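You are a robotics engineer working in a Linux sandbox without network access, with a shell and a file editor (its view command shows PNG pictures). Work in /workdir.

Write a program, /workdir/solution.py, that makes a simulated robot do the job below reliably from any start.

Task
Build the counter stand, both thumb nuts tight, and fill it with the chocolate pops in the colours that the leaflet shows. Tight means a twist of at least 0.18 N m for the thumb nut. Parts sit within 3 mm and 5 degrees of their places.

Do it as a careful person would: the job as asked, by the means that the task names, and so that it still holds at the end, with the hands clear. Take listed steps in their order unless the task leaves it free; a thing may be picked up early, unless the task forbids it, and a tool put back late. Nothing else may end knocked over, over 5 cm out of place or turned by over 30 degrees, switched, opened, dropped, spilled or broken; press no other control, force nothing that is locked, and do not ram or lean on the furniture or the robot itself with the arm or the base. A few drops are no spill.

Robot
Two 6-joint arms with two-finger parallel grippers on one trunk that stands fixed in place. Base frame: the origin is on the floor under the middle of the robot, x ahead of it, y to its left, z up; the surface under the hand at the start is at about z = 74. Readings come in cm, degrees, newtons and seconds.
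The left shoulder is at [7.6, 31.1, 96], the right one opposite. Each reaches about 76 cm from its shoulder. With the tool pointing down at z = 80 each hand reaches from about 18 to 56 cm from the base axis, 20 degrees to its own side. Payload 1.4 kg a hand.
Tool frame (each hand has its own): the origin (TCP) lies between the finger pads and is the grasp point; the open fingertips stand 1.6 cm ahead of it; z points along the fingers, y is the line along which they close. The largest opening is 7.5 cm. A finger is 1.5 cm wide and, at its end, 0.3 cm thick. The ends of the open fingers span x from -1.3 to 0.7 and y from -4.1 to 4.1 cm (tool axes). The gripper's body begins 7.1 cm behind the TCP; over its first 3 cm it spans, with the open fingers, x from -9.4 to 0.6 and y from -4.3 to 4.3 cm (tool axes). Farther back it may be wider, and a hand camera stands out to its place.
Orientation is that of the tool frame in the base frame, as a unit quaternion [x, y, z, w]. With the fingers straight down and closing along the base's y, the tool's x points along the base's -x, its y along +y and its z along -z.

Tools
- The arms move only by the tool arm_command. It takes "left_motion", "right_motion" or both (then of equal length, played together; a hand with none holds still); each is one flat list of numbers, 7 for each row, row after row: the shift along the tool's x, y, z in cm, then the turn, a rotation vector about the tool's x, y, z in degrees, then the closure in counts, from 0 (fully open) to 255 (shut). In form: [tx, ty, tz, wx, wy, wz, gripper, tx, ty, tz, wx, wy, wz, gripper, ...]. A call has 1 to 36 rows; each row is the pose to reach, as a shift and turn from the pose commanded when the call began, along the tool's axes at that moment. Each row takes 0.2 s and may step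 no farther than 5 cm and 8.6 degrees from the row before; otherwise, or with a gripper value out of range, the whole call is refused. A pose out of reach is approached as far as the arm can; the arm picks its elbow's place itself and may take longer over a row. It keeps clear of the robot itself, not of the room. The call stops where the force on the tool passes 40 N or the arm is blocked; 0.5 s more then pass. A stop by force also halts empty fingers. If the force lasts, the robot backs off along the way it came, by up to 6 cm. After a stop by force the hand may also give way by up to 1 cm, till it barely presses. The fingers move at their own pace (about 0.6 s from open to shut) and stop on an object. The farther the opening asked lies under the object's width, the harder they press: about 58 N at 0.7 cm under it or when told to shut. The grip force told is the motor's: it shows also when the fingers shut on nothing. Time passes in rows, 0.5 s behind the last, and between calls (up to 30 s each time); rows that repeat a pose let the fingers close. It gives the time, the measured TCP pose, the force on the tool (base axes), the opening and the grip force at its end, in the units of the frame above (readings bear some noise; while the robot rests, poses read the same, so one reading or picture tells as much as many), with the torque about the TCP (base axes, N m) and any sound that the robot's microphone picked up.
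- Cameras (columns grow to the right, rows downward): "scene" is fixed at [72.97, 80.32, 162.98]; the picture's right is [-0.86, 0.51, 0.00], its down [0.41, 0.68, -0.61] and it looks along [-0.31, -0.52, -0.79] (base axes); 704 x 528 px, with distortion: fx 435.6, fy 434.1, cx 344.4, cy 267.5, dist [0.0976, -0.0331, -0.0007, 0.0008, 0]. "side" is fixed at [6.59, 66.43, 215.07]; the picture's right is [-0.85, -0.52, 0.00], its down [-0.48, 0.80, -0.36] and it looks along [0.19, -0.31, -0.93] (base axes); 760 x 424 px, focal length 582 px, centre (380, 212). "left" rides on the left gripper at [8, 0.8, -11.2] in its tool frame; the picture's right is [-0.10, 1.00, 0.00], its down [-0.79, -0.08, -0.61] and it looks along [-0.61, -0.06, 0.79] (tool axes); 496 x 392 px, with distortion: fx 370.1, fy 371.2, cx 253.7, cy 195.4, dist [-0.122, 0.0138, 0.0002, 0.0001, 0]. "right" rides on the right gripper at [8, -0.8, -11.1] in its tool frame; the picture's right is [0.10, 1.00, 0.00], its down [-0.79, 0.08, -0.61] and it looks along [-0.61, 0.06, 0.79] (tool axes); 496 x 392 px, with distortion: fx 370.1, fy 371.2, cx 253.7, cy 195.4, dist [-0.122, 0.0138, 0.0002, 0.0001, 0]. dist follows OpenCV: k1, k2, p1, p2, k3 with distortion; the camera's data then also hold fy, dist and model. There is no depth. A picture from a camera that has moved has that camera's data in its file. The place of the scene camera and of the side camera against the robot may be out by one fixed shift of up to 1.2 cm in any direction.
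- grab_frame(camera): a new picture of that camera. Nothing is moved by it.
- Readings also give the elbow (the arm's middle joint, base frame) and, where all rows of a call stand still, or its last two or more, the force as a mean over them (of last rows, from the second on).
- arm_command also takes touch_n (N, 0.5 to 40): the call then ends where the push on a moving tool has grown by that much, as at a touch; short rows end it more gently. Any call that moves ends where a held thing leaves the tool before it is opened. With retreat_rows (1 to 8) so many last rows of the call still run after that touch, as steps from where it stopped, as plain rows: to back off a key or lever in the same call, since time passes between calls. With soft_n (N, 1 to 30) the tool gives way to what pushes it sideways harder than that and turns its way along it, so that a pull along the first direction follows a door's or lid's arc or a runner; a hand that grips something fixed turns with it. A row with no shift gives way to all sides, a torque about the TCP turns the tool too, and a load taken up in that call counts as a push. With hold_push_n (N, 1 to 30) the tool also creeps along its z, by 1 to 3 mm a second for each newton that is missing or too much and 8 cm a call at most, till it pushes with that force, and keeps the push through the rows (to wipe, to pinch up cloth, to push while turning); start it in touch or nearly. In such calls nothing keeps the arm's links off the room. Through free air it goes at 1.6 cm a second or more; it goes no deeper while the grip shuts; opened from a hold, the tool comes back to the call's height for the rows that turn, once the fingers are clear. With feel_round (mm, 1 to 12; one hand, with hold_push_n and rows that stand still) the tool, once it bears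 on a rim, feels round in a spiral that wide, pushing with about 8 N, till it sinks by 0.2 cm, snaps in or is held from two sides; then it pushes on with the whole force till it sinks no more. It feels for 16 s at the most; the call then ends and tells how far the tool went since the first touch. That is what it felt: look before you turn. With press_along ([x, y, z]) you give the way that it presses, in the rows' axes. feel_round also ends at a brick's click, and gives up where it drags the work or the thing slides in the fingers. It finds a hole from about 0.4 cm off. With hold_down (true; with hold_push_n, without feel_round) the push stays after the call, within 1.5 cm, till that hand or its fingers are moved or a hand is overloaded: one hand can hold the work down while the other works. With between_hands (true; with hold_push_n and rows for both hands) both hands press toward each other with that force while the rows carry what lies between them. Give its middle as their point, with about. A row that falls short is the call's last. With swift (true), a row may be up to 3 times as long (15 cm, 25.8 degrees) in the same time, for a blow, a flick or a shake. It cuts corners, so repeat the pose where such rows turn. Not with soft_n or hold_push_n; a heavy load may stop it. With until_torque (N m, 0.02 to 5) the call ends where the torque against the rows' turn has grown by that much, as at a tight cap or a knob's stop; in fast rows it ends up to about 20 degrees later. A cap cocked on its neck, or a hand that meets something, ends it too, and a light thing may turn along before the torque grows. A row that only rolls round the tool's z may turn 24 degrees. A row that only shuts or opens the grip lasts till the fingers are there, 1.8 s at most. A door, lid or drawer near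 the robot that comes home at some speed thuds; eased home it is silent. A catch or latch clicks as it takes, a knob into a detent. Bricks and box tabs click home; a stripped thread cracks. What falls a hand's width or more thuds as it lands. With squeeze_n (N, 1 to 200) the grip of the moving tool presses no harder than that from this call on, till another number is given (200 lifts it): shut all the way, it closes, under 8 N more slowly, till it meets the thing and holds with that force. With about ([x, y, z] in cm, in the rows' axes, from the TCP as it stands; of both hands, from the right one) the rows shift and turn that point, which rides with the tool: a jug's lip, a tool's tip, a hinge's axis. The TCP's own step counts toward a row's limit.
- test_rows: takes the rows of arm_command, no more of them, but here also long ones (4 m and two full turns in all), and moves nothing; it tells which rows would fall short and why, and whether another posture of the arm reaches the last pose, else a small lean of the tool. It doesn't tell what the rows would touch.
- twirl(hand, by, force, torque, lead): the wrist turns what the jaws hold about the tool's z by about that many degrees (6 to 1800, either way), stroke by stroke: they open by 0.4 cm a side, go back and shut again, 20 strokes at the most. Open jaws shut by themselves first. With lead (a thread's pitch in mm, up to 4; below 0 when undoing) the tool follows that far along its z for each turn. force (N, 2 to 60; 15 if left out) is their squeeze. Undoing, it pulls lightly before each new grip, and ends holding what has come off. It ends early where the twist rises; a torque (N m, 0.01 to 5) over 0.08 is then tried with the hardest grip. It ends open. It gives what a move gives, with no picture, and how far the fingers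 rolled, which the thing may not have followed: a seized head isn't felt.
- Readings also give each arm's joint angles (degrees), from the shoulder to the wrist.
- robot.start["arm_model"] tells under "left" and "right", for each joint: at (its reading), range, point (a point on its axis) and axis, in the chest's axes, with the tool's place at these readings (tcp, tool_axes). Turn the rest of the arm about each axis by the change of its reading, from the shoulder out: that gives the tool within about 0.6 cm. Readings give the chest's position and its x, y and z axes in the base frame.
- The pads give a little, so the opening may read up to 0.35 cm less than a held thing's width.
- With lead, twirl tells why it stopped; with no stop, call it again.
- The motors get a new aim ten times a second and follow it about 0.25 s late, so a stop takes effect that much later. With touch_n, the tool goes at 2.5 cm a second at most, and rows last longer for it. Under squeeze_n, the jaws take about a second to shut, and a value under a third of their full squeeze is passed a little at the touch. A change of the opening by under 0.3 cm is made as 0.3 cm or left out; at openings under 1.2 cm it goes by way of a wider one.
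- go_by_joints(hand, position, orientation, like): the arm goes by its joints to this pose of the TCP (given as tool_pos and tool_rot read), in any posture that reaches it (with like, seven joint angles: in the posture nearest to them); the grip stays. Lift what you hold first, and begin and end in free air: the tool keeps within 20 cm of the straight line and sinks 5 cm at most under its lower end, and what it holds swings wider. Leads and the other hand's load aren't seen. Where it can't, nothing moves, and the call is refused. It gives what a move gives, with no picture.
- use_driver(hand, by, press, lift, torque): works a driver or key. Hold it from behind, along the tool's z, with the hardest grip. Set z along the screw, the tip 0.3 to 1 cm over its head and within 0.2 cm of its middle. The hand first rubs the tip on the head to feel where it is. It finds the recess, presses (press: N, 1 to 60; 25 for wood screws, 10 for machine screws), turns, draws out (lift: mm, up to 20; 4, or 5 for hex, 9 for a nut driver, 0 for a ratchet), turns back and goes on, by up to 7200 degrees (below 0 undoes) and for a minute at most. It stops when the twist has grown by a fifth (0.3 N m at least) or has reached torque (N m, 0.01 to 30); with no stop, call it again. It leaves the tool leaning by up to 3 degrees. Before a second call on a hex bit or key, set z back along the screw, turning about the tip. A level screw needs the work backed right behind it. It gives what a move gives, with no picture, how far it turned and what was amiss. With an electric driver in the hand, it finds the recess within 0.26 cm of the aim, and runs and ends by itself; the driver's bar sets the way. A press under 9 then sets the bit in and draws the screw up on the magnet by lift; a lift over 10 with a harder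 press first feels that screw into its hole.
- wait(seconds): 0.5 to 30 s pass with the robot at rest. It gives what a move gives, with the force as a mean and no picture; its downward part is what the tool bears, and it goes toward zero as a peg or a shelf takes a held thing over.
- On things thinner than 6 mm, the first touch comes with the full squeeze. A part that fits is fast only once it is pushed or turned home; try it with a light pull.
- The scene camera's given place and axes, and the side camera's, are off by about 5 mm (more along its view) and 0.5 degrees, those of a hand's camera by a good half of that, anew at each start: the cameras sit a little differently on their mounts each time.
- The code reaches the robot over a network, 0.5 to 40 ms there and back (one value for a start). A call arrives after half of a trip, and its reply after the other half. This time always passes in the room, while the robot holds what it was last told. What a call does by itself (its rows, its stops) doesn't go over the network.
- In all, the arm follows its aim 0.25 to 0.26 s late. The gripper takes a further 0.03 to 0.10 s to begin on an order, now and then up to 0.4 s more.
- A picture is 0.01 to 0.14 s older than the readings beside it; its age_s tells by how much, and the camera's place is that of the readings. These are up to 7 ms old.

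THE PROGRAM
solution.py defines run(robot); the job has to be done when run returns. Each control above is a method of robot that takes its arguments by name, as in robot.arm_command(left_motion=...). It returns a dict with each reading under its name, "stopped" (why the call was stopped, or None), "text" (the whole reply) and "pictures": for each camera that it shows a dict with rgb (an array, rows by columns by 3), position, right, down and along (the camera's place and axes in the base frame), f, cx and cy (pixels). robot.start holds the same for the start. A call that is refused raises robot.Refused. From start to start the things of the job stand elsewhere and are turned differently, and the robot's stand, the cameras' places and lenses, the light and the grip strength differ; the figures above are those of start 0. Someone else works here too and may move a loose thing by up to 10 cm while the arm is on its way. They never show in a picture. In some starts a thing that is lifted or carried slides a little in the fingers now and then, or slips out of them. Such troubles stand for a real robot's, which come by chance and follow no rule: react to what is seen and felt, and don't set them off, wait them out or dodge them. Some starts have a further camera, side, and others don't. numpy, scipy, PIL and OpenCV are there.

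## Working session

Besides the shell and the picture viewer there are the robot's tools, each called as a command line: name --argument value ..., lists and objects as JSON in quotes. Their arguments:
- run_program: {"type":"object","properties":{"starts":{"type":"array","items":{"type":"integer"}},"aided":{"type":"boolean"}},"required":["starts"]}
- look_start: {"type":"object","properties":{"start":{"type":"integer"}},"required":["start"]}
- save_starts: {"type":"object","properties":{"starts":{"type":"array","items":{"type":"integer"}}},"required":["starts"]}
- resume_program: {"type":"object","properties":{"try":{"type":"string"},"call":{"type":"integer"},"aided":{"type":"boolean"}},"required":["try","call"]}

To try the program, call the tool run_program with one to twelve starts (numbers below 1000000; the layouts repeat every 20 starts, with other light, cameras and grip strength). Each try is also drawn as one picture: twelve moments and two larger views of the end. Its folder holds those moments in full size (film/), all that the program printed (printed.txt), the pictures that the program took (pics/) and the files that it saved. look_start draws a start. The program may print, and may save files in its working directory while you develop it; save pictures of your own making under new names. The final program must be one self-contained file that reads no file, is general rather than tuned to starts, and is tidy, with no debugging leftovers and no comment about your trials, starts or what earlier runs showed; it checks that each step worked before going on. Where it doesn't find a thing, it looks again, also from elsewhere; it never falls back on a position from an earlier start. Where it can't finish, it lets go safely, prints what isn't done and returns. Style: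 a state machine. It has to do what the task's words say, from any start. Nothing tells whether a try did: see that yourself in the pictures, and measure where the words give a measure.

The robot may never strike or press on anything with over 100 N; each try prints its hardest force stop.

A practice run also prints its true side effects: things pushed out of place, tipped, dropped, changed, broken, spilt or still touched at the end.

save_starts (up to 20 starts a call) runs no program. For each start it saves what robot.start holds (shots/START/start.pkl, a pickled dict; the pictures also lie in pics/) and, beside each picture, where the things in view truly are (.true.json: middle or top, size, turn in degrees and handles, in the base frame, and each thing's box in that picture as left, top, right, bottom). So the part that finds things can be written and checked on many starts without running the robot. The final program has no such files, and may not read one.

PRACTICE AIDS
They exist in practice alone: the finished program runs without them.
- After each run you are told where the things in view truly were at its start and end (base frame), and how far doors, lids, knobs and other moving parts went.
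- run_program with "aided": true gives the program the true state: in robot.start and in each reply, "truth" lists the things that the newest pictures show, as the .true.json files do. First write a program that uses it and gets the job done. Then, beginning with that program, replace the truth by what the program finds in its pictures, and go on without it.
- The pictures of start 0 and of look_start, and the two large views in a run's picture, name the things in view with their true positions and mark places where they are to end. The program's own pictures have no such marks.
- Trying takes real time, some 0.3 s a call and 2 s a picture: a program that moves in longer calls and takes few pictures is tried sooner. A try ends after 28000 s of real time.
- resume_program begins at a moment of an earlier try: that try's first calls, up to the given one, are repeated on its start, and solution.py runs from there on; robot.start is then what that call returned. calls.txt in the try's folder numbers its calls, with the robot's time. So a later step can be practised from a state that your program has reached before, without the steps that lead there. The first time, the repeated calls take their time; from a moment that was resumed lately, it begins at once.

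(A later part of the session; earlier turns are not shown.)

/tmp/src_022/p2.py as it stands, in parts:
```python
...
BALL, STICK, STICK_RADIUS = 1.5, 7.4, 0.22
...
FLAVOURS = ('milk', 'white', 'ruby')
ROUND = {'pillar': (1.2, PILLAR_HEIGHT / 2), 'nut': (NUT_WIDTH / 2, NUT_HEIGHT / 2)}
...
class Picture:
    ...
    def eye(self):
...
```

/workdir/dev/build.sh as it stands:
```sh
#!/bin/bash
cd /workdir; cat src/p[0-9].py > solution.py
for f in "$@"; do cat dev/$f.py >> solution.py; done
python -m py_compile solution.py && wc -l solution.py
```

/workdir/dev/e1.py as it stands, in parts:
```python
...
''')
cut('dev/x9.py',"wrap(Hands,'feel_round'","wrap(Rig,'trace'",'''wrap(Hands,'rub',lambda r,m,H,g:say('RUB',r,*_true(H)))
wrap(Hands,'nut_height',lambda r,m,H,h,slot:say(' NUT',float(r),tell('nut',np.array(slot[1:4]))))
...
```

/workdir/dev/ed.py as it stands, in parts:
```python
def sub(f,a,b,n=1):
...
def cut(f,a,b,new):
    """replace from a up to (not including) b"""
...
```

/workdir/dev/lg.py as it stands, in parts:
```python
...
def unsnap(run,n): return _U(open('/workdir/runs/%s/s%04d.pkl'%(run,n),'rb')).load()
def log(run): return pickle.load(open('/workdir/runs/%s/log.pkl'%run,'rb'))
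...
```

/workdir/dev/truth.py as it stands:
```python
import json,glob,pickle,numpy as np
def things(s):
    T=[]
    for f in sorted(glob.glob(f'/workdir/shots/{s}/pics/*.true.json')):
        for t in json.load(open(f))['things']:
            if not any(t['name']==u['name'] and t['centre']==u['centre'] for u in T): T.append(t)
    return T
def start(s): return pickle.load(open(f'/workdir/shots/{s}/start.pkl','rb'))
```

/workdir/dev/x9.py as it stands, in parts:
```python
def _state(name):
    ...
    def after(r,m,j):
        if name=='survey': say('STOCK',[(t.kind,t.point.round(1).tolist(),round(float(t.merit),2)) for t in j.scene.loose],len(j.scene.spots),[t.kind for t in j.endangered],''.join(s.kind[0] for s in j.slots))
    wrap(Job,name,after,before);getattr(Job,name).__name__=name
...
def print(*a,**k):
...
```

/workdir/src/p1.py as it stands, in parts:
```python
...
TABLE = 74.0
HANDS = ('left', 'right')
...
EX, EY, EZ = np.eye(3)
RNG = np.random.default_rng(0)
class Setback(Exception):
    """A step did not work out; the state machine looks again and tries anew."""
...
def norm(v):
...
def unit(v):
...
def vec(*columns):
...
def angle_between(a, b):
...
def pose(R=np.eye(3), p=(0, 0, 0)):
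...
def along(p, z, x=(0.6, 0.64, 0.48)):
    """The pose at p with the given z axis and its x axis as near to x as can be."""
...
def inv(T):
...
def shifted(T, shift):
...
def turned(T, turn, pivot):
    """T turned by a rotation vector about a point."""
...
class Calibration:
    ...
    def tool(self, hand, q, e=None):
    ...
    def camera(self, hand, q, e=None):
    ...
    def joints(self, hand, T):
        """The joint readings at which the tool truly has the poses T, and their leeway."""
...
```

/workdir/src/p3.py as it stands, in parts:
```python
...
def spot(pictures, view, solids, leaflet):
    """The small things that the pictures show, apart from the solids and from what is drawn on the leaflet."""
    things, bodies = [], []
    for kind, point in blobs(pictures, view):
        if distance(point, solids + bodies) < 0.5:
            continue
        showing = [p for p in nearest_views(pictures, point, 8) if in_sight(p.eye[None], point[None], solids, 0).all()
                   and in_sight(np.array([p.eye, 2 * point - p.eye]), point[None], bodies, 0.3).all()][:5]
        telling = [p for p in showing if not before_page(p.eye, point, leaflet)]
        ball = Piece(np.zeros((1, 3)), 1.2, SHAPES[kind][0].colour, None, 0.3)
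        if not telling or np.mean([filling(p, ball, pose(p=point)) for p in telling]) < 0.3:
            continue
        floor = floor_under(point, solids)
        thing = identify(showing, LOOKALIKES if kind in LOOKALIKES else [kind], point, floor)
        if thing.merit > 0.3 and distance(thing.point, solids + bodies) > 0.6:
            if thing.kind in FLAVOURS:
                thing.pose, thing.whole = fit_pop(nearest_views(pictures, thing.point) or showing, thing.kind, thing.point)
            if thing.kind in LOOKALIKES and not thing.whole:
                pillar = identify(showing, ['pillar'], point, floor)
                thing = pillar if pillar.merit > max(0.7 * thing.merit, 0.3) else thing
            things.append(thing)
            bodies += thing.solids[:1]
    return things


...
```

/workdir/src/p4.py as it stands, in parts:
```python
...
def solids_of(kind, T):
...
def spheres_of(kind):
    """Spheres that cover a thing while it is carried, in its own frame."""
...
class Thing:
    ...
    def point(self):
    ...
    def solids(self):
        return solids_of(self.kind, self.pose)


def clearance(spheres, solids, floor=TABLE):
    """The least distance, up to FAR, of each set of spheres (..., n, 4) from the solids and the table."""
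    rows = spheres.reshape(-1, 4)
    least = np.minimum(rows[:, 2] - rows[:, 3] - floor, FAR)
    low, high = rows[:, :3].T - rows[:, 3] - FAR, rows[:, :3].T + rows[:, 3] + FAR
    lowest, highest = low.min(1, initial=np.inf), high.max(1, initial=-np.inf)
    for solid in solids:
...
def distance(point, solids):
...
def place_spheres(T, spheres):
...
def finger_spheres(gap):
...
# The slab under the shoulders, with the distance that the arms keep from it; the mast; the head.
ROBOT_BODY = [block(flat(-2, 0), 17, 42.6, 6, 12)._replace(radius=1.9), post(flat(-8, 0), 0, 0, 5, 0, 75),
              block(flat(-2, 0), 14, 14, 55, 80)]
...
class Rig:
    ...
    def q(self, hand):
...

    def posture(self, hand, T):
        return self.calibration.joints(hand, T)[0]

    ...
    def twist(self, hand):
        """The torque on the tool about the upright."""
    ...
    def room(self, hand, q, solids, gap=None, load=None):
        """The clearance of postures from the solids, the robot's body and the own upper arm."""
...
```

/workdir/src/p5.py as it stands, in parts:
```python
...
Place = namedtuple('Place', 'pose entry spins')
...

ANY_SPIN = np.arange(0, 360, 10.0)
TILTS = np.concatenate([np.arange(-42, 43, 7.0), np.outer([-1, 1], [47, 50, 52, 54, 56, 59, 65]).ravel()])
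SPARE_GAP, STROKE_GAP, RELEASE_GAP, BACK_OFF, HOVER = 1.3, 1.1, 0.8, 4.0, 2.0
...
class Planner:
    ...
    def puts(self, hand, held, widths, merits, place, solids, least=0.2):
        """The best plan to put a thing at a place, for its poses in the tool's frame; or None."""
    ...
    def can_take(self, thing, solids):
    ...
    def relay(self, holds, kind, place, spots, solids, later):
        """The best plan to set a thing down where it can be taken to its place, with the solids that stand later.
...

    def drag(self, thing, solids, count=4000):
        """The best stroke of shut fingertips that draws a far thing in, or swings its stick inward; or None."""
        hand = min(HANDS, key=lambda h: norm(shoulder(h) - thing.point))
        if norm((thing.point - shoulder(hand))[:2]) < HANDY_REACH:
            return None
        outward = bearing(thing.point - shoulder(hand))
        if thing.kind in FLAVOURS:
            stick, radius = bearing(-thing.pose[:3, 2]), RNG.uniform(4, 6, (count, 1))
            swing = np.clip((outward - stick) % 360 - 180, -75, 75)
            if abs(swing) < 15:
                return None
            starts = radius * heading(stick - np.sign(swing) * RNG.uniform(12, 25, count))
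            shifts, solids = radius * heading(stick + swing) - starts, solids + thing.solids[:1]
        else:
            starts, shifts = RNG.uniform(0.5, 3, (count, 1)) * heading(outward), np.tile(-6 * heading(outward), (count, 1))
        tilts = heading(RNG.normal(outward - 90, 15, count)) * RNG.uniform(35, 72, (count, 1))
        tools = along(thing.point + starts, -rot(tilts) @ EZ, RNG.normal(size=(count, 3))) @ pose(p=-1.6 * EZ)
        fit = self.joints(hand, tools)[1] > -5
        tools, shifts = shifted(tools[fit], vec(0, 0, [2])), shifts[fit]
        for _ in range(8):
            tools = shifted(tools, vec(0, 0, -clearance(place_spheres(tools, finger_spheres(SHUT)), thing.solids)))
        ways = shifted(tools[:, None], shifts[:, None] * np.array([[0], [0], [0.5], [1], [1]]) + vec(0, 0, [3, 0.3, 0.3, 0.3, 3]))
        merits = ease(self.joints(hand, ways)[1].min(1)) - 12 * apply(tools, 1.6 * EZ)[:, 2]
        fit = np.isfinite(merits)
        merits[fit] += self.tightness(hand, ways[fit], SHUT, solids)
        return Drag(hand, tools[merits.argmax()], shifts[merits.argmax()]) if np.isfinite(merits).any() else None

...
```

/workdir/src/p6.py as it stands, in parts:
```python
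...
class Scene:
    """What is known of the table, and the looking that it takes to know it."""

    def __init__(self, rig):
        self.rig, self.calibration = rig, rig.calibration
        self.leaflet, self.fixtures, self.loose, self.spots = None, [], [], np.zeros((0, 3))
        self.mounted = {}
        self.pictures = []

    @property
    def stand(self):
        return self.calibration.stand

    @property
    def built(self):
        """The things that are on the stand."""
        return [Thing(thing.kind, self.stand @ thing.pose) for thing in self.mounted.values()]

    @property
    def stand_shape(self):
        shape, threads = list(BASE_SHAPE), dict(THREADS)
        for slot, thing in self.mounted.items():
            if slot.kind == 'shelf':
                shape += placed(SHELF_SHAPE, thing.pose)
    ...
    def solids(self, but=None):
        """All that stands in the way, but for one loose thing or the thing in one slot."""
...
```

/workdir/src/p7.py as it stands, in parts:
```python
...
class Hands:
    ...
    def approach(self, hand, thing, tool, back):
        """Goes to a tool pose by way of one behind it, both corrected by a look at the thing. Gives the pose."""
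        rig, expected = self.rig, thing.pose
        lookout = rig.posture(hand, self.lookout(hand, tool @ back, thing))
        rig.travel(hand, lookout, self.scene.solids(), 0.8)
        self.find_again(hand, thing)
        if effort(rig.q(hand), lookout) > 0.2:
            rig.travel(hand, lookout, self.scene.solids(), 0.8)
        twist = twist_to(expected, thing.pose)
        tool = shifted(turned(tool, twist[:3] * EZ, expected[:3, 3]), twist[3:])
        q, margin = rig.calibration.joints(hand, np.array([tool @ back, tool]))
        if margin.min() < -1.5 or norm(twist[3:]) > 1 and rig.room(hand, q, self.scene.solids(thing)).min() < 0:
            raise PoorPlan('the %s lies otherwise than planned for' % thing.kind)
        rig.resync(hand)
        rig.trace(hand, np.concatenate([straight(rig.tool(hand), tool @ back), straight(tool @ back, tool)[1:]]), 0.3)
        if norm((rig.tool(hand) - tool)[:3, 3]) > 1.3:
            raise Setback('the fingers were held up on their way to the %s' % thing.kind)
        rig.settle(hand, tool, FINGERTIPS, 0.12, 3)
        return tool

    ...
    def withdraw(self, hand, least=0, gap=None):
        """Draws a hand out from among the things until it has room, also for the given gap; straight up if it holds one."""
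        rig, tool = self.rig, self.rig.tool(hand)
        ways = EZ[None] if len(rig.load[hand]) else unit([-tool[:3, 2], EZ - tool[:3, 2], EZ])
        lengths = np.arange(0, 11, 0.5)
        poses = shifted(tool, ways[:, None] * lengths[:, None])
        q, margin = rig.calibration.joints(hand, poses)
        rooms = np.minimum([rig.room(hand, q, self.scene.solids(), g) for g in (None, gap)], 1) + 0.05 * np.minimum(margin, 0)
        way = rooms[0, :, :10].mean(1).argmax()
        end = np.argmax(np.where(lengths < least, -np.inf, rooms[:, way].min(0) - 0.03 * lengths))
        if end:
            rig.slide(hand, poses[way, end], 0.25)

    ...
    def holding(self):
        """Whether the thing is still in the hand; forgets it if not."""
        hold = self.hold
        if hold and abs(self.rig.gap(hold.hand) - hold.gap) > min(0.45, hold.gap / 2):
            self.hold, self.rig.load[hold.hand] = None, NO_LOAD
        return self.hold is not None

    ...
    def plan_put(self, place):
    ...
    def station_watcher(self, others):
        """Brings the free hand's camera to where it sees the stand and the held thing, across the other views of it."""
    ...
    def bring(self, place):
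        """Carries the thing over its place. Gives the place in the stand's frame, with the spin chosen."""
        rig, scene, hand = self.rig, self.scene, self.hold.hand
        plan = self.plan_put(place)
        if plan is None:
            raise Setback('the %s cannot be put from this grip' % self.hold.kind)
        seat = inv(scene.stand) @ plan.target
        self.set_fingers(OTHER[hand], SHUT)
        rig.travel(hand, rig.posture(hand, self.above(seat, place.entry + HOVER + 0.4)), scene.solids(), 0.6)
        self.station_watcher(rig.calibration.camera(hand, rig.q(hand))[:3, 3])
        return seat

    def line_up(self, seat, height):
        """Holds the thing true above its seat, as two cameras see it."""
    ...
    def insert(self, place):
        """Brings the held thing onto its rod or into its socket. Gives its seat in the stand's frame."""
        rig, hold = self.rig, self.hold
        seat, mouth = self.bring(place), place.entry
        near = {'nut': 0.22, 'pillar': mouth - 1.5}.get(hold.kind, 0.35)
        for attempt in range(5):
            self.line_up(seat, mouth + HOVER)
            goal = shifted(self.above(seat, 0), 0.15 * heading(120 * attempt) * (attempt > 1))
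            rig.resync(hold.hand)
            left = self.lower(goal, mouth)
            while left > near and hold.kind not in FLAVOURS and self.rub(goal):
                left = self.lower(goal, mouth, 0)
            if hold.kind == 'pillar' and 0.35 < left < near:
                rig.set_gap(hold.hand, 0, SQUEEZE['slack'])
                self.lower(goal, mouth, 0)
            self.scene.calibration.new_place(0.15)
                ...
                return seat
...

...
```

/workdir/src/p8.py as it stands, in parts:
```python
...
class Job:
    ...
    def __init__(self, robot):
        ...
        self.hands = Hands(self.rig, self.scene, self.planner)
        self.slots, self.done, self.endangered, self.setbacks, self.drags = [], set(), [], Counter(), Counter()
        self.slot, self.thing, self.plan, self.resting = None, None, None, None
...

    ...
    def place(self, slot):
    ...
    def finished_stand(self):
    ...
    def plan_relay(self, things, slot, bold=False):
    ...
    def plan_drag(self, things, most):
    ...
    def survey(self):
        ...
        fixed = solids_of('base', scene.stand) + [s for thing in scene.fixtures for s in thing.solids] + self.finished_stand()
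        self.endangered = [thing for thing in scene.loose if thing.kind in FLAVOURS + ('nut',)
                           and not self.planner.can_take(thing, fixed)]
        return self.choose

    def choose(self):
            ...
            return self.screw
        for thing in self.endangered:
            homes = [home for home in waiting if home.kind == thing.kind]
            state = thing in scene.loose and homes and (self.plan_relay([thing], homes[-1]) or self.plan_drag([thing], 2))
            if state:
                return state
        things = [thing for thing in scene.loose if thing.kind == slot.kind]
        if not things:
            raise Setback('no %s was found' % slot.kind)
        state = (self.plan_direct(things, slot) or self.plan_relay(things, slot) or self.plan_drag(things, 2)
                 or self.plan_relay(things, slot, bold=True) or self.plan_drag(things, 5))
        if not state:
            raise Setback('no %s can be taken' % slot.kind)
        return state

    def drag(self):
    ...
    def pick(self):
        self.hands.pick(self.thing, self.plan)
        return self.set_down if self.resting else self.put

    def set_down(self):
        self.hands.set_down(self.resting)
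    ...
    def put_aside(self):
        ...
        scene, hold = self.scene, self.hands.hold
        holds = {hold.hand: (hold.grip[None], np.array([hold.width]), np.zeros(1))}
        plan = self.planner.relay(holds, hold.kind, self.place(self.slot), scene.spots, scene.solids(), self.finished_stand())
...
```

```bash
cd /workdir/dev; cp -r ../src /tmp/src_024; cat > tmp.py <<'E'
from ed import *
sub('p3',"""            things.append(thing)
            bodies += thing.solids[:1]
""","""            if distance(thing.point, bodies) > 0:
                things.append(thing)
                bodies += thing.solids[:1]
""")
sub('p4',"""        return solids_of(self.kind, self.pose)

""","""        return solids_of(self.kind, self.pose)

    def level(self):
        \"\"\"Takes a small thing to lie right on the table, if it was seen about there.\"\"\"
        height = ROUND[self.kind][int(abs(self.pose[2, 2]) > 0.5)] if self.kind in ROUND else BALL
        if self.kind != 'shelf' and abs(TABLE + height - self.point[2]) < 0.6:
            self.pose = shifted(self.pose, (TABLE + height - self.point[2]) * EZ)

""")
sub('p4',"_replace(radius=1.9)","_replace(radius=2.3)")
sub('p5',"""    def drag(self, thing, solids, count=4000):""","""    def anywhere(self, hold, spots, solids, count=3000):
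        \"\"\"A place just over the table for a held thing that suits no resting place, about as it lay before; or None.\"\"\"
        poses = along(np.zeros(3), RNG.normal(-EZ, 0.5, (count, 3)), RNG.normal(size=(count, 3))) @ hold.grip
        poses[:, :3, 3] = RNG.choice(spots, count)
        own, fingers = spheres_of(hold.kind), place_spheres(inv(hold.grip), finger_spheres(hold.width + RELEASE_GAP))
        spheres = place_spheres(poses, np.vstack([own, fingers]))
        poses = shifted(poses, vec(0, 0, TABLE + 0.3 - (spheres[..., 2] - spheres[..., 3]).min(1)))
        free = (self.joints(hold.hand, poses @ inv(hold.grip))[1] > 10) & (clearance(place_spheres(poses, own), solids, 0) > 3)
        places = [Place(T, 0.5, NO_SPIN) for T in sorted(poses[free], key=lambda T: -T[2, :3] @ hold.origin[2, :3])[:40]]
        return next((place for place in places if self.puts(hold.hand, *hold.grips, place, solids)), None)

    def drag(self, thing, solids, count=4000):""")
sub('p5',"ANY_SPIN = np.arange(0, 360, 10.0)\n","ANY_SPIN, NO_SPIN = np.arange(0, 360, 10.0), np.zeros(1)\n")
sub('p7',"""    @property
    def by_ball(self):""","""    @property
    def grips(self):
        \"\"\"This one grip, in the form in which the planner lists grips.\"\"\"
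        return self.grip[None], np.array([self.width]), np.zeros(1)

    @property
    def by_ball(self):""")
sub('p7',"""        hold = self.hold
        return self.planner.puts(hold.hand, hold.grip[None], np.array([hold.width]), np.zeros(1), place, self.scene.solids(), 0)
""","""        return self.planner.puts(self.hold.hand, *self.hold.grips, place, self.scene.solids(), 0)
""")
sub('p7',"""        if margin.min() < -1.5 or norm(twist[3:]) > 1 and rig.room(hand, q, self.scene.solids(thing)).min() < 0:
""","""        blocked = norm(twist[3:]) > 1 and rig.room(hand, q, self.scene.solids(thing)).min() < 0
        if blocked or margin.min() < -1.5 or clearance(rig.spheres(hand, q), ROBOT_BODY, 0).min() < -0.2:
""")
sub('p7',"unit([-tool[:3, 2], EZ - tool[:3, 2], EZ])","unit([-tool[:3, 2], EZ - tool[:3, 2], EZ, EZ + EX])")
sub('p7',"way = rooms[0, :, :10].mean(1).argmax()","way = np.argmax(rooms[0, :, :10].mean(1) - 0.1 * np.arange(len(ways)) // 0.3 * 0.3)")
sub('p7',"""        plan = self.plan_put(place)
        if plan is None:
            raise Setback('the %s cannot be set down from this grip' % hold.kind)
""","""        places = [place._replace(pose=shifted(place.pose, lift * EZ)) for lift in (0, 0.3, 0.6)]
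        plan = next(filter(None, map(self.plan_put, places)), None)
        if plan is None:
            raise Setback('the %s cannot be set down from this grip' % hold.kind)
""")
sub('p7',"""        for attempt in range(5):
            self.line_up(seat, mouth + HOVER)
""","""        for attempt in range(5):
            if attempt:
                self.station_watcher([rig.eye(hand) for hand in HANDS])
            self.line_up(seat, mouth + HOVER)
""")
sub('p7',"self.station_watcher(rig.calibration.camera(hand, rig.q(hand))[:3, 3])","self.station_watcher([rig.eye(hand)])")
sub('p4',"""    def posture(self, hand, T):""","""    def eye(self, hand):
        return self.calibration.camera(hand, self.q(hand))[:3, 3]

    def posture(self, hand, T):""")
cut('p8',"""        holds = {hold.hand: (hold.grip[None]""","""        return self.set_down

    def screw""","""        spots, solids = scene.spots, scene.solids()
        plan = self.planner.relay({hold.hand: hold.grips}, hold.kind, self.place(self.slot), spots, solids, self.finished_stand())
        if plan:
            self.resting = Place(plan.target, 0.5, ANY_SPIN)
        else:
            self.resting = hold.kind != 'shelf' and self.planner.anywhere(hold, spots, solids) or Place(hold.origin, 0.5, NO_SPIN)
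""")
cut('p8',"""        for thing in self.endangered:
            homes""","""        things = [thing for thing in scene.loose if thing.kind == slot.kind]""","""        for thing in scene.loose:
            thing.level()
        for thing in self.awkward:
            homes = [home for home in waiting if home.kind == thing.kind]
            state = thing in scene.loose and homes and (self.plan_relay([thing], homes[-1]) or self.plan_drag([thing], 2))
            if state:
                return state
""")
sub('p8',"""        if not state:
            raise Setback('no %s can be taken' % slot.kind)
        return state
""","""        if state:
            return state
        neighbours = [other for other in scene.loose if other not in things + self.awkward
                      and min(norm(other.point - thing.point) for thing in things) < 12]
        self.awkward += neighbours
        raise (PoorPlan if neighbours else Setback)('no %s can be taken' % slot.kind)
""")
sub('p8',"""        self.endangered = [thing for thing in scene.loose if thing.kind in FLAVOURS + ('nut',)
                           and not self.planner.can_take(thing, fixed)]
""","""        self.awkward = [thing for thing in scene.loose if thing.kind in FLAVOURS + ('nut',)
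                        and not self.planner.can_take(thing, fixed)]
""")
sub('p8',"self.slots, self.done, self.endangered,","self.slots, self.done, self.awkward,")
sub('dev/x9.py',"j.endangered","j.awkward")
E
python tmp.py; cat ed.py; grep -n "endangered" *.py ../src/*.py
```

```text
def sub(f,a,b,n=1):
    f='/workdir/'+(f if '/' in f else 'src/%s.py'%f);s=open(f).read();assert s.count(a)>=1,(f,a);open(f,'w').write(s.replace(a,b,n))
def cut(f,a,b,new):
    """replace from a up to (not including) b"""
    f='/workdir/'+(f if '/' in f else 'src/%s.py'%f);s=open(f).read();i=s.index(a);j=s.index(b,i+1) if b else len(s);open(f,'w').write(s[:i]+new+s[j:])
solution_.py:2289:        self.slots, self.done, self.endangered, self.setbacks, self.drags = [], set(), [], Counter(), Counter()
solution_.py:2383:        self.endangered = [thing for thing in scene.loose if thing.kind in FLAVOURS + ('nut',)
solution_.py:2395:        for thing in self.endangered:
solution_.py:2593:        if name=='survey': say('STOCK',[(t.kind,t.point.round(1).tolist(),round(float(t.merit),2)) for t in j.scene.loose],len(j.scene.spots),[t.kind for t in j.endangered],''.join(s.kind[0] for s in j.slots))
tmp.py:80:cut('p8',"""        for thing in self.endangered:
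tmp.py:99:sub('p8',"""        self.endangered = [thing for thing in scene.loose if thing.kind in FLAVOURS + ('nut',)
tmp.py:104:sub('p8',"self.slots, self.done, self.endangered,","self.slots, self.done, self.awkward,")
tmp.py:105:sub('dev/x9.py',"j.endangered","j.awkward")
```

```bash
cd /workdir/dev; cat > tmp.py <<'E'
from ed import *
sub('p7',"way = np.argmax(rooms[0, :, :10].mean(1) - 0.1 * np.arange(len(ways)) // 0.3 * 0.3)","way = np.argmax(rooms[0, :, :10].mean(1) - [0, 0, 0, 0.3][:len(ways)])")
E
python tmp.py; cat lib.py | head -30; ./build.sh dbg x9; cat > tmp.py <<'E'
from lg import *
import lib,time
np.set_printoptions(precision=2,suppress=True,linewidth=200)
run='024_start163';L=log(run)
j=unsnap(run,989);j.rig.reply=L[989][2];h=j.hands.hold
for lift in (0,.3,.6):
    p=j.hands.plan_put(j.resting._replace(pose=shifted(j.resting.pose,lift*EZ)));print(lift,p and p.merit)
for _ in range(3):
    t=time.time();p=j.planner.anywhere(h,j.scene.spots,j.scene.solids());print(time.time()-t,p and (p.pose[:3,3],p.pose[:3,2],angle_between((p.pose@inv(h.grip))[:3,2],-EZ)))
g=h.grip.copy()
for a in (-90,-45,45,90):
    h.grip=turned(g,a*EY,g[:3,3]);p=j.planner.anywhere(h,j.scene.spots,j.scene.solids());print(a,p and (p.pose[:3,3],p.pose[:3,2],angle_between((p.pose@inv(h.grip))[:3,2],-EZ)))
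run='024_start166';L=log(run)
for s in (897,967):
    j=unsnap(run,s);j.rig.reply=[l[2] for l in L[:s+1] if 'left_tool_pos' in l[2]][-1];j.awkward=j.endangered
    for _ in range(2):
        try: st=j.choose();print(s,st.__name__,j.thing.kind,j.thing.point,j.plan.hand,getattr(j.plan,'merit',0),j.resting is not None)
        except Setback as e: print(s,type(e).__name__,e)
E
python tmp.py
```

```text
import glob,os,sys,pickle
os.environ['OMP_NUM_THREADS']=os.environ['OPENBLAS_NUM_THREADS']='1'
for _f in sorted(glob.glob('/workdir/src/p[0-9].py')): exec(compile(open(_f).read(),_f,'exec'))
from mont import mont
import truth
np.set_printoptions(precision=2,suppress=True,linewidth=200)
cv2.setNumThreads(1)
def bgr(p,Z=1,g=.8):
    im=cv2.cvtColor(np.clip((p.rgb/255.)**g*255,0,255).astype(np.uint8),cv2.COLOR_RGB2BGR)
    return cv2.resize(im,None,fx=Z,fy=Z,interpolation=cv2.INTER_CUBIC)
def dots(im,uv,col,Z=1,r=1):
    for u in np.reshape(uv,(-1,2)): cv2.circle(im,tuple(int(v) for v in ((u+.5)*Z-.5)*16),r*12,col,-1,cv2.LINE_AA,4)
def draw(im,p,shape,T,Z=1,col=(0,0,255)):
    for piece in shape:
        P,N=outline(piece,T,p.eye);s=p.sees(P);dots(im,p.project(P[s]),col,Z);dots(im,p.project(P[~s]),(255,0,255),Z)
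def rd(r,h): return pose(Rotation.from_quat(r[h+'_tool_rot']).as_matrix(),r[h+'_tool_pos'])
2667 solution.py
0 None
0.3 16.189361324763357
0.6 19.780177449344464
0.03381824493408203 (array([51.98, 51.88, 76.01]), array([0.8 , 0.59, 0.12]), np.float64(19.11530681194507))
0.028528928756713867 (array([43.58, 50.68, 75.97]), array([1.  , 0.01, 0.04]), np.float64(13.397282984782333))
0.03205251693725586 (array([30.38, 51.88, 76.01]), array([ 0.97, -0.2 ,  0.16]), np.float64(18.82005071497506))
-90 (array([36.38, 77.08, 80.29]), array([-0.92, -0.31,  0.25]), np.float64(57.199977508565496))
-45 (array([30.38, 73.48, 75.94]), array([-1.  ,  0.01,  0.1 ]), np.float64(27.481094220239285))
45 (array([38.78, 78.28, 76.09]), array([ 0.5 ,  0.86, -0.08]), np.float64(46.14582025603212))
90 (array([41.18, 51.88, 76.24]), array([ 0.29,  0.61, -0.74]), np.float64(54.98649357714029))
897 pick milk [71.53 51.5  75.5 ] left 43.571595662101885 True
897 pick milk [71.53 51.5  75.5 ] left 43.824466756835314 True
967 pick milk [71.73 51.39 75.5 ] left 43.56380081657609 True
967 pick milk [71.73 51.39 75.5 ] left 43.31343736663207 True
```

```bash
cd /workdir; cat src/p1.py
```

```text
"""Builds the chocolate pop stand and fills it as its leaflet shows.

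Lengths are in cm and angles in degrees. A pose is a 4 x 4 matrix in the robot's base frame; a
twist is a rotation vector followed by a shift. The job itself is the state machine in class Job.
"""
from collections import Counter, namedtuple
from functools import cached_property, lru_cache, partial

import cv2
import numpy as np
from scipy import ndimage
from scipy.spatial.transform import Rotation

TABLE = 74.0
HANDS = ('left', 'right')
OTHER = {'left': 'right', 'right': 'left'}
EX, EY, EZ = np.eye(3)
RNG = np.random.default_rng(0)


class Setback(Exception):
    """A step did not work out; the state machine looks again and tries anew."""


class PoorPlan(Setback):
    """A plan does not suit a thing as it is now seen; a new plan will do."""


# ------------------------------------------------------------------------------------ geometry

def norm(v):
    return np.linalg.norm(v, axis=-1)


def unit(v):
    v = np.asarray(v, float)
    return v / (norm(v)[..., None] + 1e-12)


def vec(*columns):
    return np.stack(np.broadcast_arrays(*columns), -1).astype(float)


def grid(*axes):
    return np.stack(np.meshgrid(*axes, indexing='ij'), -1).reshape(-1, len(axes)).astype(float)


def heading(angle):
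    return vec(np.cos(np.radians(angle)), np.sin(np.radians(angle)), 0)


def bearing(v):
    return np.degrees(np.arctan2(v[..., 1], v[..., 0]))


def angle_between(a, b):
    return np.degrees(np.arccos(np.clip((unit(a) * unit(b)).sum(-1), -1, 1)))


def rot(v):
    v = np.asarray(v, float)
    return Rotation.from_rotvec(v.reshape(-1, 3), degrees=True).as_matrix().reshape(v.shape + (3,))


def rotvec(R):
    return Rotation.from_matrix(R.reshape(-1, 3, 3)).as_rotvec(degrees=True).reshape(R.shape[:-1])


def pose(R=np.eye(3), p=(0, 0, 0)):
    R, p = np.asarray(R, float), np.asarray(p, float)
    T = np.zeros(np.broadcast_shapes(R.shape[:-2], p.shape[:-1]) + (4, 4))
    T[..., :3, :3], T[..., :3, 3], T[..., 3, 3] = R, p, 1
    return T


def flat(x, y, yaw=0.0, z=TABLE):
    return pose(rot(vec(0, 0, yaw)), vec(x, y, z))


def along(p, z, x=(0.6, 0.64, 0.48)):
    """The pose at p with the given z axis and its x axis as near to x as can be."""
    z = unit(z)
    y = unit(np.cross(z, x))
    return pose(np.stack(np.broadcast_arrays(np.cross(y, z), y, z), -1), p)


def inv(T):
    R = np.swapaxes(T[..., :3, :3], -1, -2)
    return pose(R, -(R @ T[..., :3, 3:])[..., 0])


def apply(T, points):
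    """Points (n x 3) given in the frame of each pose of T, in the outer frame."""
    points = np.asarray(points, float)
    if points.ndim == 1:
        return T[..., :3, :3] @ points + T[..., :3, 3]
    return points @ np.swapaxes(T[..., :3, :3], -1, -2) + T[..., None, :3, 3]


def shifted(T, shift):
    return pose(T[..., :3, :3], T[..., :3, 3] + shift)


def twisted(T, twist):
    return pose(rot(twist[..., :3]) @ T[..., :3, :3], T[..., :3, 3] + twist[..., 3:])


def twist_to(A, B):
    """The twist, in base axes, that takes pose A to pose B."""
    turn = rotvec(B[..., :3, :3] @ np.swapaxes(A[..., :3, :3], -1, -2))
    return np.concatenate([turn, B[..., :3, 3] - A[..., :3, 3]], -1)


def turned(T, turn, pivot):
    """T turned by a rotation vector about a point."""
    R = rot(turn)
    return pose(R @ T[..., :3, :3], (R @ (T[..., :3, 3] - pivot)[..., None])[..., 0] + pivot)


def spread(*sigmas):
    return np.diag(np.square(np.hstack(sigmas)))


# ---------------------------------------------------------------------------------- kinematics

SIDE = {'left': 1, 'right': -1}
JOINT_AXES = np.array([EZ, EY, EY, EY, EZ, EX])
LINKS = np.array([[0, 0, 0], [2, 0, 0], [0, 0, 26.4], [24.5, 0, 6], [7.4, 0, 0], [0, 0, 0]])
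FLANGE_TO_TOOL = pose([[0, 0, 1], [0, 1, 0], [-1, 0, 0]], [16.63, 0, -4.4])
JOINT_LOW = np.array([-110, -88, -76, -88, -88, -118.0])
JOINT_HIGH = np.array([110, 118, 85, 88, 88, 118.0])


def shoulder(hand):
    return np.array([6.0, 30.0 * SIDE[hand], 96.0])


def camera_mount(hand):
    side = SIDE[hand]
    return along([8.04, 0.8 * side, -11.15], [-0.609, -0.06 * side, 0.791], [-0.0985 * side, 0.995, 0])


def joint_frames(hand, q):
    frames = [pose(p=shoulder(hand))]
    for i in range(6):
        frames.append(frames[-1] @ pose(rot(q[..., i, None] * JOINT_AXES[i]), LINKS[i]))
    return frames[1:]


def forward(hand, q):
    return joint_frames(hand, q)[-1] @ FLANGE_TO_TOOL


def inverse(hand, T):
    """Joint angles for tool poses, elbow up, and by how much the arm could stretch farther."""
    x, y, z = (T[..., :3, i] for i in range(3))
    wrist = T[..., :3, 3] - 4.4 * x - 16.63 * z - shoulder(hand)
    swing = bearing(wrist)
    out, side = heading(swing), heading(swing + 90)
    pitch = np.arctan2(-z[..., 2], (z * out).sum(-1))
    normal = out * np.sin(pitch)[..., None] + EZ * np.cos(pitch)[..., None]
    roll = np.arctan2((y * normal).sum(-1), -(x * normal).sum(-1))
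    yaw = np.arcsin(np.clip((z * side).sum(-1), -1, 1))
    r = norm(wrist[..., :2]) - 2 - 7.4 * np.cos(pitch)
    h = wrist[..., 2] + 7.4 * np.sin(pitch)
    upper, fore = 26.4, np.hypot(24.5, 6)
    bend = np.arccos(np.clip((r * r + h * h - upper ** 2 - fore ** 2) / (2 * upper * fore), -1, 1))
    lift = np.arctan2(r, h) - np.arctan2(fore * np.sin(bend), upper + fore * np.cos(bend))
    elbow = bend - np.arctan2(24.5, 6)
    nod = (pitch - lift - elbow + np.pi) % (2 * np.pi) - np.pi
    q = np.degrees(vec(np.radians(swing), lift, elbow, nod, yaw, roll))
    return q, upper + fore - np.hypot(r, h)


def leeway(q, stretch):
    """How far a posture is from its limits, in degrees; 1 cm of stretch counts as 10, and a straight arm as beyond."""
    joints = np.minimum(q - JOINT_LOW, JOINT_HIGH - q)[..., [0, 1, 3, 4, 5]].min(-1)
    return np.minimum(np.minimum(joints, JOINT_HIGH[2] - q[..., 2]), 10 * stretch - 3)


class Calibration:
    """Where the hands and their cameras truly are, learnt from their views of the stand's base.

    The 25 numbers of an arm: joint zeroes, sag of four joints per cm of lever, twist of the arm's
    mount, shift of the tool, twist of the camera on the tool.
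    """
    MEAN = np.hstack([np.zeros(6), [0.008, 0.002, 0.04, 0.017], np.zeros(15)])
    SIGMA = np.hstack([[0.2] * 3, [2.5] * 3, [0.008, 0.006, 0.015, 0.015], [0.47] * 3, [0.63] * 3,
                       [0.08] * 3, [0.22] * 3, [0.26] * 3])
    SCATTER = spread([0.08] * 3, [0.05] * 3)
    Sight = namedtuple('Sight', 'hand q camera weight place')

    def __init__(self):
        self.errors = {hand: self.MEAN.copy() for hand in HANDS}
        self.doubt = {hand: spread(self.SIGMA) for hand in HANDS}
        self.finger_sights = {hand: [] for hand in HANDS}
        self.sights, self.places, self.drifts = [], [], []
        self.place_doubt = np.zeros((3, 3))

    @property
    def stand(self):
        return flat(*self.places[-1])

    def new_place(self, drift, place=None):
        """From now on the stand may be off its last place by about drift cm."""
        self.places.append(self.places[-1] if place is None else place)
        self.drifts.append(drift * np.array([1, 1, 3]))
        self.place_doubt = spread(self.drifts[-1] if place is None else np.zeros(3))

    @staticmethod
    def joint_error(hand, q, e):
        frames = joint_frames(hand, q)
        weight = apply(frames[5], [6, 0, 0])
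        levers = vec(0, *[np.cross(weight - frames[j][..., :3, 3], frames[j][..., :3, :3] @ JOINT_AXES[j])[..., 2]
                          for j in range(1, 5)], 0)
        return e[..., :6] + levers * vec(0, *np.moveaxis(e[..., 6:10], -1, 0), 0)

    @staticmethod
    def mount(hand, e):
        return twisted(pose(p=shoulder(hand)), e[..., 10:16]) @ pose(p=-shoulder(hand))

    def tool(self, hand, q, e=None):
        e = self.errors[hand] if e is None else e
        return self.mount(hand, e) @ forward(hand, q + self.joint_error(hand, q, e)) @ pose(p=e[..., 16:19])

    def lens(self, hand, e=None):
        """The camera's pose in the tool's frame."""
        return twisted(camera_mount(hand), (self.errors[hand] if e is None else e)[..., 19:25])

    def camera(self, hand, q, e=None):
        return self.tool(hand, q, e) @ self.lens(hand, e)

    def joints(self, hand, T):
        """The joint readings at which the tool truly has the poses T, and their leeway."""
        e = self.errors[hand]
        q, stretch = inverse(hand, inv(self.mount(hand, e)) @ T @ pose(p=-e[16:19]))
        q = q - self.joint_error(hand, q - e[:6], e)
        return q, leeway(q, stretch)

    def camera_doubt(self, hand, q):
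        """Covariance of the twist by which the camera may be off against the stand."""
        camera = self.camera(hand, q)
        J = twist_to(camera, self.camera(hand, q, self.errors[hand] + 1e-3 * np.eye(25))).T / 1e-3
        doubt = J @ self.doubt[hand] @ J.T + self.SCATTER
        if self.places:
            J = twist_to(camera, flat(*(self.places[-1] + 1e-3 * np.eye(3)).T) @ inv(self.stand) @ camera).T / 1e-3
            doubt += J @ self.place_doubt @ J.T
        return doubt

    def add_sight(self, hand, q, camera, weight):
        """Takes in a measured camera pose with its information matrix."""
        weight = weight @ np.linalg.inv(np.eye(6) + self.SCATTER @ weight)
        self.sights.append(self.Sight(hand, q, inv(self.stand) @ camera, weight, len(self.places) - 1))
        self.solve()

    def solve(self):
        size = 50 + 3 * len(self.places)
        for _ in range(3):
            H, g = np.eye(size) / 20.0 ** 2, np.zeros(size)
            for k in range(1, len(self.places)):
                at, J = 47 + 3 * k + np.arange(6), np.hstack([np.eye(3), -np.eye(3)]) / self.drifts[k][:, None]
                H[np.ix_(at, at)] += J.T @ J
                g[at] -= J.T @ J @ np.hstack(self.places[k - 1:k + 1])
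            for k, hand in enumerate(HANDS):
                own, e = np.arange(25) + 25 * k, self.errors[hand]
                H[own, own] += 1 / self.SIGMA ** 2
                g[own] += (self.MEAN - e) / self.SIGMA ** 2
                for twist, weight in self.finger_sights[hand]:
                    H[np.ix_(own[19:], own[19:])] += weight
                    g[own[19:]] += weight @ (twist - e[19:])
                sights = [s for s in self.sights if s.hand == hand]
                if not sights:
                    continue
                q, relative = np.array([s.q for s in sights]), np.array([s.camera for s in sights])
                places = np.array([self.places[s.place] for s in sights])
                model, seen = self.camera(hand, q), flat(*places.T) @ relative
                by_error = twist_to(model[:, None], self.camera(hand, q[:, None], e + 1e-3 * np.eye(25)))
                nudged = flat(*np.moveaxis(places[:, None] + 1e-3 * np.eye(3), -1, 0)) @ relative[:, None]
                slopes = np.concatenate([by_error, twist_to(nudged, seen[:, None])], 1) / 1e-3
                for s, J, miss in zip(sights, slopes, twist_to(model, seen)):
                    W = s.weight / (1 + (miss @ s.weight @ miss / 25 if len(sights) > 4 else 0))
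                    at = np.hstack([own, 50 + 3 * s.place + np.arange(3)])
                    H[np.ix_(at, at)] += J @ W @ J.T
                    g[at] += J @ W @ miss
            step = np.linalg.solve(H, g)
            self.places = list(np.array(self.places) + step[50:].reshape(-1, 3))
            for k, hand in enumerate(HANDS):
                self.errors[hand] = self.errors[hand] + step[25 * k:25 * k + 25]
        for k, hand in enumerate(HANDS):
            own = slice(25 * k, 25 * k + 25)
            self.doubt[hand] = np.linalg.inv(H[own, own])
        self.place_doubt = np.linalg.inv(H[-3:, -3:])
```

```bash
cd /workdir; sed -n '1,30p;62,66p;78,181p;350,363p;394,402p' src/p2.py; echo ......; sed -n 1,85p src/p3.py; grep -n "class Abort" dev/dbg.py
```

```text
# -------------------------------------------------------------------------------------- shapes

# A convex piece of a thing: the hull of its corners, grown by a radius; the colour of the piece;
# the colour against which its outline counts (None: any other; 'any': even where its own colour is
# lost in shade); the spacing of outline samples.
Piece = namedtuple('Piece', 'corners radius colour ground spacing')


def box_corners(half_x, half_y, low, high, inset=0.0):
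    return grid([inset - half_x, half_x - inset], [inset - half_y, half_y - inset], [low + inset, high - inset])


def tube_corners(x, y, radius, low, high):
    rim = heading(np.arange(0, 360, 15)) * radius * 1.005
    return np.vstack([rim + [x, y, low], rim + [x, y, high]])


# The stand's frame: origin on the table under its middle, x from the front sockets to the rods.
BASE_TOP, SOCKET, ROD_TOP = 2.2, 1.8, 9.4
PILLAR_HEIGHT, NUT_HEIGHT, NUT_WIDTH, SHELF_THICK = 5.0, 1.6, 2.8, 1.0
SHELF_TOP = BASE_TOP + PILLAR_HEIGHT + SHELF_THICK
ROW_X, ROD_Y = 4.2, 12.5
BASE_ROW, SHELF_ROW = 5.4 * np.arange(2, -3, -1), 5.4 * np.arange(1.5, -2, -1)
BALL, STICK, STICK_RADIUS = 1.5, 7.4, 0.22

BASE_SHAPE = [Piece(box_corners(7, 15, 0.13, BASE_TOP, 0.18), 0.18, 'wood', 'table', 0.5)] + [
    Piece(tube_corners(-ROW_X, y, 0.7, BASE_TOP, BASE_TOP + SOCKET), 0, 'brass', 'plain', 0.3) for y in BASE_ROW]
THREADS = {y: Piece(tube_corners(ROW_X, y, 0.37, 8.26, 9.35), 0, 'steel', 'plain', 0.13) for y in (ROD_Y, -ROD_Y)}
SHELF_SHAPE = [Piece(box_corners(2, 14.8, -SHELF_THICK / 2, SHELF_THICK / 2, 0.1), 0.1, 'wood', 'table', 0.5)] + [
    """The direction from the ball to the tip of a pop that lies on the table with this heading."""
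    drop = (BALL - STICK_RADIUS) / STICK
    return heading(angle) * np.sqrt(1 - drop ** 2) - drop * EZ


def outline(piece, T, eye):
    """Points on the outline of a piece as seen from the eye, and the outward normals there."""
    corners = apply(T, piece.corners)
    if piece.ground == 'ring':
        corners = corners[angle_between(corners - T[:3, 3], eye - corners) < 68]
        return corners, unit(np.cross(np.cross(T[:3, 2], corners - T[:3, 3]), corners - eye))
    view = along(eye, corners.mean(0) - eye)
    local = apply(inv(view), corners)
    if len(corners) == 1:
        count = int(2 * np.pi * piece.radius / piece.spacing)
        lean = min(piece.radius / local[0, 2], 0.9)
        normals = (heading(np.arange(count) * 360 / count) * np.sqrt(1 - lean ** 2) - lean * EZ) @ view[:3, :3].T
        return corners + piece.radius * normals, normals
    seen = 100 * local[:, :2] / np.maximum(local[:, 2:], 1)
    a = corners[cv2.convexHull(seen.astype(np.float32), returnPoints=False)[:, 0]]
    b = np.roll(a, -1, 0)
    counts = np.maximum(norm(b - a) // piece.spacing, 1).astype(int)
    side = np.repeat(np.arange(len(a)), counts)
    share = (np.arange(len(side)) - np.repeat(np.cumsum(counts) - counts, counts) + 0.5) / counts[side]
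    normals = unit(np.cross(b - eye, a - eye))[side]
    return a[side] + (b - a)[side] * share[:, None] + piece.radius * normals, normals


# ------------------------------------------------------------------------------------ pictures

def above(x, limit, width):
    return 0.5 + 0.5 * np.tanh((x - limit) / (2 * width))


def below(x, limit, width):
    return above(-x, -limit, width)


# How much a pixel looks like each material, from its redness, blueness and brightness: the logs
# of red over green, of blue over green and of the mean, each less that of the green table.
COLOURS = {
    'table': lambda r, b, v: below(r, .12, .02) * above(b, -.2, .04) * below(b, .12, .03) * above(v, -.85, .08),
    'wood': lambda r, b, v: above(r, .27, .03) * below(b, -.08, .03) * above(b, -.55, .06) * above(v, -.9, .1),
    'brass': lambda r, b, v: below(b, -.55, .06) * above(r, .1, .04),
    'metal': lambda r, b, v: below(b, -.42, .05) * above(r, .1, .04),
    'brown': lambda r, b, v: above(r, .3, .03) * below(b, .02, .02) * above(b, -.42, .04) * below(v, -.22, .07),
    'milk': lambda r, b, v: above(r, .27, .02) * above(b + .75 * r, .13, .015) * below(b, .04, .015),
    'ruby': lambda r, b, v: above(r, .3, .03) * above(b, .06, .015),
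    'white': lambda r, b, v: above(r, .115, .015) * below(r, .3, .015) * above(b, -.13, .02) * below(b, .055, .01)
    * above(v, -.6, .1),
    'pale': lambda r, b, v: above(r, .1, .02) * below(r, .29, .02) * above(b, -.02, .02) * above(v, -.4, .08),
    'stick': lambda r, b, v: above(r, .09, .02) * below(r, .3, .02) * above(b, -.04, .02) * below(b, .16, .015)
    * above(v, -.7, .08),
    'steel': lambda r, b, v: above(r, .11, .015) * below(r, .28, .02) * above(b, .03, .015) * below(b, .17, .015),
    'dark': lambda r, b, v: above(r, .08, .03) * below(r, .33, .03) * above(b, -.08, .03) * below(v, -.35, .08),
}
COLOURS['paper'] = lambda *c: np.maximum(COLOURS['white'](*c), COLOURS['pale'](*c))
COLOURS['gleam'] = lambda r, b, v: above(r, .22, .03) * below(b, -.05, .03)
COLOURS['ink'] = lambda r, b, v: above(r, .3, .03) * below(b, -.1, .03)
COLOURS['plain'] = lambda *c: COLOURS['wood'](*c) + COLOURS['table'](*c)


def tones(rgb, blur=0.7):
    logs = np.log(cv2.GaussianBlur(rgb.astype(np.float32), (0, 0), blur) + 6)
    return np.dstack([logs[..., 0] - logs[..., 1], logs[..., 2] - logs[..., 1], logs.mean(-1)])


def sample(image, uv, outside=0):
    """The image at the given pixel places, of any shape."""
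    places = np.asarray(uv, np.float32).reshape(-1, 2)
    padded = np.resize(places, (len(places) // 1024 + 1, 1024, 2))
    values = cv2.remap(image, padded, None, cv2.INTER_LINEAR, borderValue=outside)
    return values.reshape((-1,) + image.shape[2:])[:len(places)].reshape(uv.shape[:-1] + image.shape[2:])


class Lens:
    """The optics of a hand camera and the table's colour as it shows it."""

    def __init__(self, data):
        self.focal = np.array([data['f'], data.get('fy', data['f'])])
        self.centre = np.array([data['cx'], data['cy']])
        self.distortion = np.array(data.get('dist', np.zeros(5)), float)
        self.size = np.array(data['rgb'].shape[1::-1])
        self.table_tones = []

    def project(self, local):
        n = np.clip(local[..., :2] / np.maximum(local[..., 2:], 0.5), -1.3, 1.3)
        x, y, r = n[..., 0], n[..., 1], (n * n).sum(-1)
        k1, k2, p1, p2, k3 = self.distortion
        skew = vec(2 * p1 * x * y + p2 * (r + 2 * x * x), p1 * (r + 2 * y * y) + 2 * p2 * x * y)
        return (n * (1 + r * (k1 + r * (k2 + r * k3)))[..., None] + skew) * self.focal + self.centre

    def rays(self, uv):
        n = (np.asarray(uv, float) - self.centre) / self.focal
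        for _ in range(6):
            n = n + (uv - self.project(vec(n[..., 0], n[..., 1], 1))) / self.focal
        return unit(vec(n[..., 0], n[..., 1], 1))

    def learn_table(self, rgb):
        red, blue, value = np.moveaxis(tones(rgb, 1.5)[::3, ::3], -1, 0)
        green = (red < -0.08) & (red > -0.6) & (blue > -0.45) & (blue < 0.15) & (value > 4.1)
        if green.mean() > 0.08 and len(self.table_tones) < 15:
            self.table_tones.append([np.median(c[green]) for c in (red, blue, value)])

    @property
    def table(self):
        return np.median(self.table_tones or [[-0.2, -0.1, 4.8]], 0).astype(np.float32)


    rest, miss = np.zeros(J.shape[1] - 6), edges.offset - J[:, :6] @ guess
    for soft in (2 * tolerance, tolerance, tolerance):
        weight = edges.found / (1 + ((miss - J[:, 6:] @ rest) / soft) ** 2) / EDGE_NOISE ** 2
        H, g = J.T @ (J * weight[:, None]) + prior, J.T @ (weight * edges.offset)
        rest = np.linalg.solve(H[6:, 6:], g[6:] - H[6:, :6] @ guess)
    gain = H[:6, 6:] @ np.linalg.inv(H[6:, 6:])
    agree = edges.found & (np.abs(miss - J[:, 6:] @ rest) < 1.2)
    return H[:6, :6] - gain @ H[6:, :6], g[:6] - gain @ g[6:], agree


def narrowing(reach):
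    return [int(np.ceil(max(reach * share, 3))) for share in (1, 0.6, 0.3, 0.15, 0)]


            H, g, agree = edge_equations(edges, -edge_slopes(edges, picture.eye), np.zeros((0, 0)), tolerance, step)
            step = np.linalg.solve(H + prior, g + prior @ twist_to(picture.camera, start))
        last, picture.camera = picture.camera, twisted(picture.camera, step)
    picture.doubt = np.linalg.inv(H + prior)
    loose = np.linalg.inv(spread([3] * 3, [1.5] * 3))
    return twisted(last, np.linalg.solve(H + loose, g + loose @ step)), H, agree

......

# ------------------------------------------------------------------------------ finding things

class Overhead:
    """A grid over a part of the table, onto which pictures are laid as if seen from above."""

    def __init__(self, low, high, step=0.4):
        self.x, self.y, self.step = np.arange(low[0], high[0], step), np.arange(low[1], high[1], step), step

    @classmethod
    def around(cls, point, radius, step=0.4):
        return cls(point[:2] - radius, point[:2] + radius, step)

    def points(self, height):
        return vec(self.x[:, None], self.y, TABLE + height)

    def lay(self, pictures, paint, height):
        """The mean of paint(picture) in the plane at that height, and how much each cell was seen."""
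        points = self.points(height).astype(np.float32)
        total, seen = 0, np.zeros(points.shape[:2], np.float32)
        for picture in pictures:
            local = (points - picture.eye.astype(np.float32)) @ picture.camera[:3, :3].astype(np.float32)
            inside = (np.abs(local[..., :2]) < 0.85 * local[..., 2:]).all(-1) & (local[..., 2] < 80)
            uv, weight = np.full(seen.shape + (2,), -9, np.float32), np.zeros_like(seen)
            uv[inside] = picture.lens.project(local[inside])
            weight[inside] = np.minimum(40 / norm(local[inside]), 1.3) ** 2
            weight *= cv2.remap(picture.clear, uv, None, cv2.INTER_NEAREST)
            total = total + np.atleast_3d(cv2.remap(paint(picture), uv, None, cv2.INTER_LINEAR)) * weight[..., None]
            seen += weight
        return total / (seen[..., None] + 1e-3), seen

    def stencil(self, pattern, size, yaw=0.0):
        """A pattern(x, y) on cells of this grid, turned by yaw."""
        steps = np.arange(-int(size / self.step), int(size / self.step) + 1) * self.step
        local = vec(steps[:, None], steps, 0) @ rot(yaw * EZ)
        return pattern(local[..., 0], local[..., 1]).astype(np.float32)

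    def match(self, evidence, pattern, size, yaws):
        """Where a pattern of ones and minus ones fits evidence between -1 and 1 best, and how well."""
        best = (-1, None)
        for yaw in yaws:
            stencil = self.stencil(pattern, size, yaw)
            for sign in (1, -1):
                stencil[sign * stencil > 0] /= 2 * (sign * stencil > 0).sum()
            scores = cv2.filter2D(evidence.astype(np.float32), -1, stencil, borderType=cv2.BORDER_CONSTANT)
            i, j = np.unravel_index(scores.argmax(), scores.shape)
            best = max(best, (scores[i, j], flat(self.x[i], self.y[j], yaw)), key=lambda found: found[0])
        return best


def rectangle(half_x, half_y, rim=1.6):
    def pattern(x, y):
        out = np.maximum(np.abs(x) - half_x, np.abs(y) - half_y)
        return 1.0 * (out < -0.2) - ((out > 0.4) & (out < rim))
    return pattern


def woodwork(picture):
    return np.maximum(picture.colour('wood'), picture.colour('brass'))


def match_stand(pictures, view, yaws=np.arange(-90, 90, 4)):
    """The pose of the stand's base, to about a centimetre, and how well it matches."""
    wood, seen = view.lay(pictures, woodwork, BASE_TOP)
    score, T = view.match((2 * wood[..., 0] - 1) * (seen > 0.1), rectangle(7, 15, 2.5), 20, yaws)

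    def brass_in_front(T):
        strip = apply(T, grid(np.arange(-6.5, -1.5, 0.3), np.arange(-13, 13, 0.3), [BASE_TOP + SOCKET / 2]))
        return sum(sample(p.colour('brass') * p.free, p.project(strip)).sum() for p in pictures)

    return score, max(T, T @ pose(rot(180 * EZ)), key=brass_in_front)


def aim_at_stand(picture, shape, stand, reach=90):
    """The picture's camera, turned so that the stand at the given pose covers the wood that it shows."""
    area = np.zeros(np.add(picture.free.shape, 2 * reach), np.float32)
    for piece in shape:
        if piece.colour == 'wood':
            cv2.fillPoly(area, [(picture.project(outline(piece, stand, picture.eye)[0]) + reach).astype(np.int32)], 1)
    scores = cv2.matchTemplate(area, (2 * woodwork(picture) - 1) * picture.free, cv2.TM_CCORR)
    right, down = np.degrees((reach - np.array(cv2.minMaxLoc(scores)[3])) / picture.lens.focal)
    return picture.camera @ pose(rot([down, -right, 0]))



6:class Abort(BaseException): pass
```

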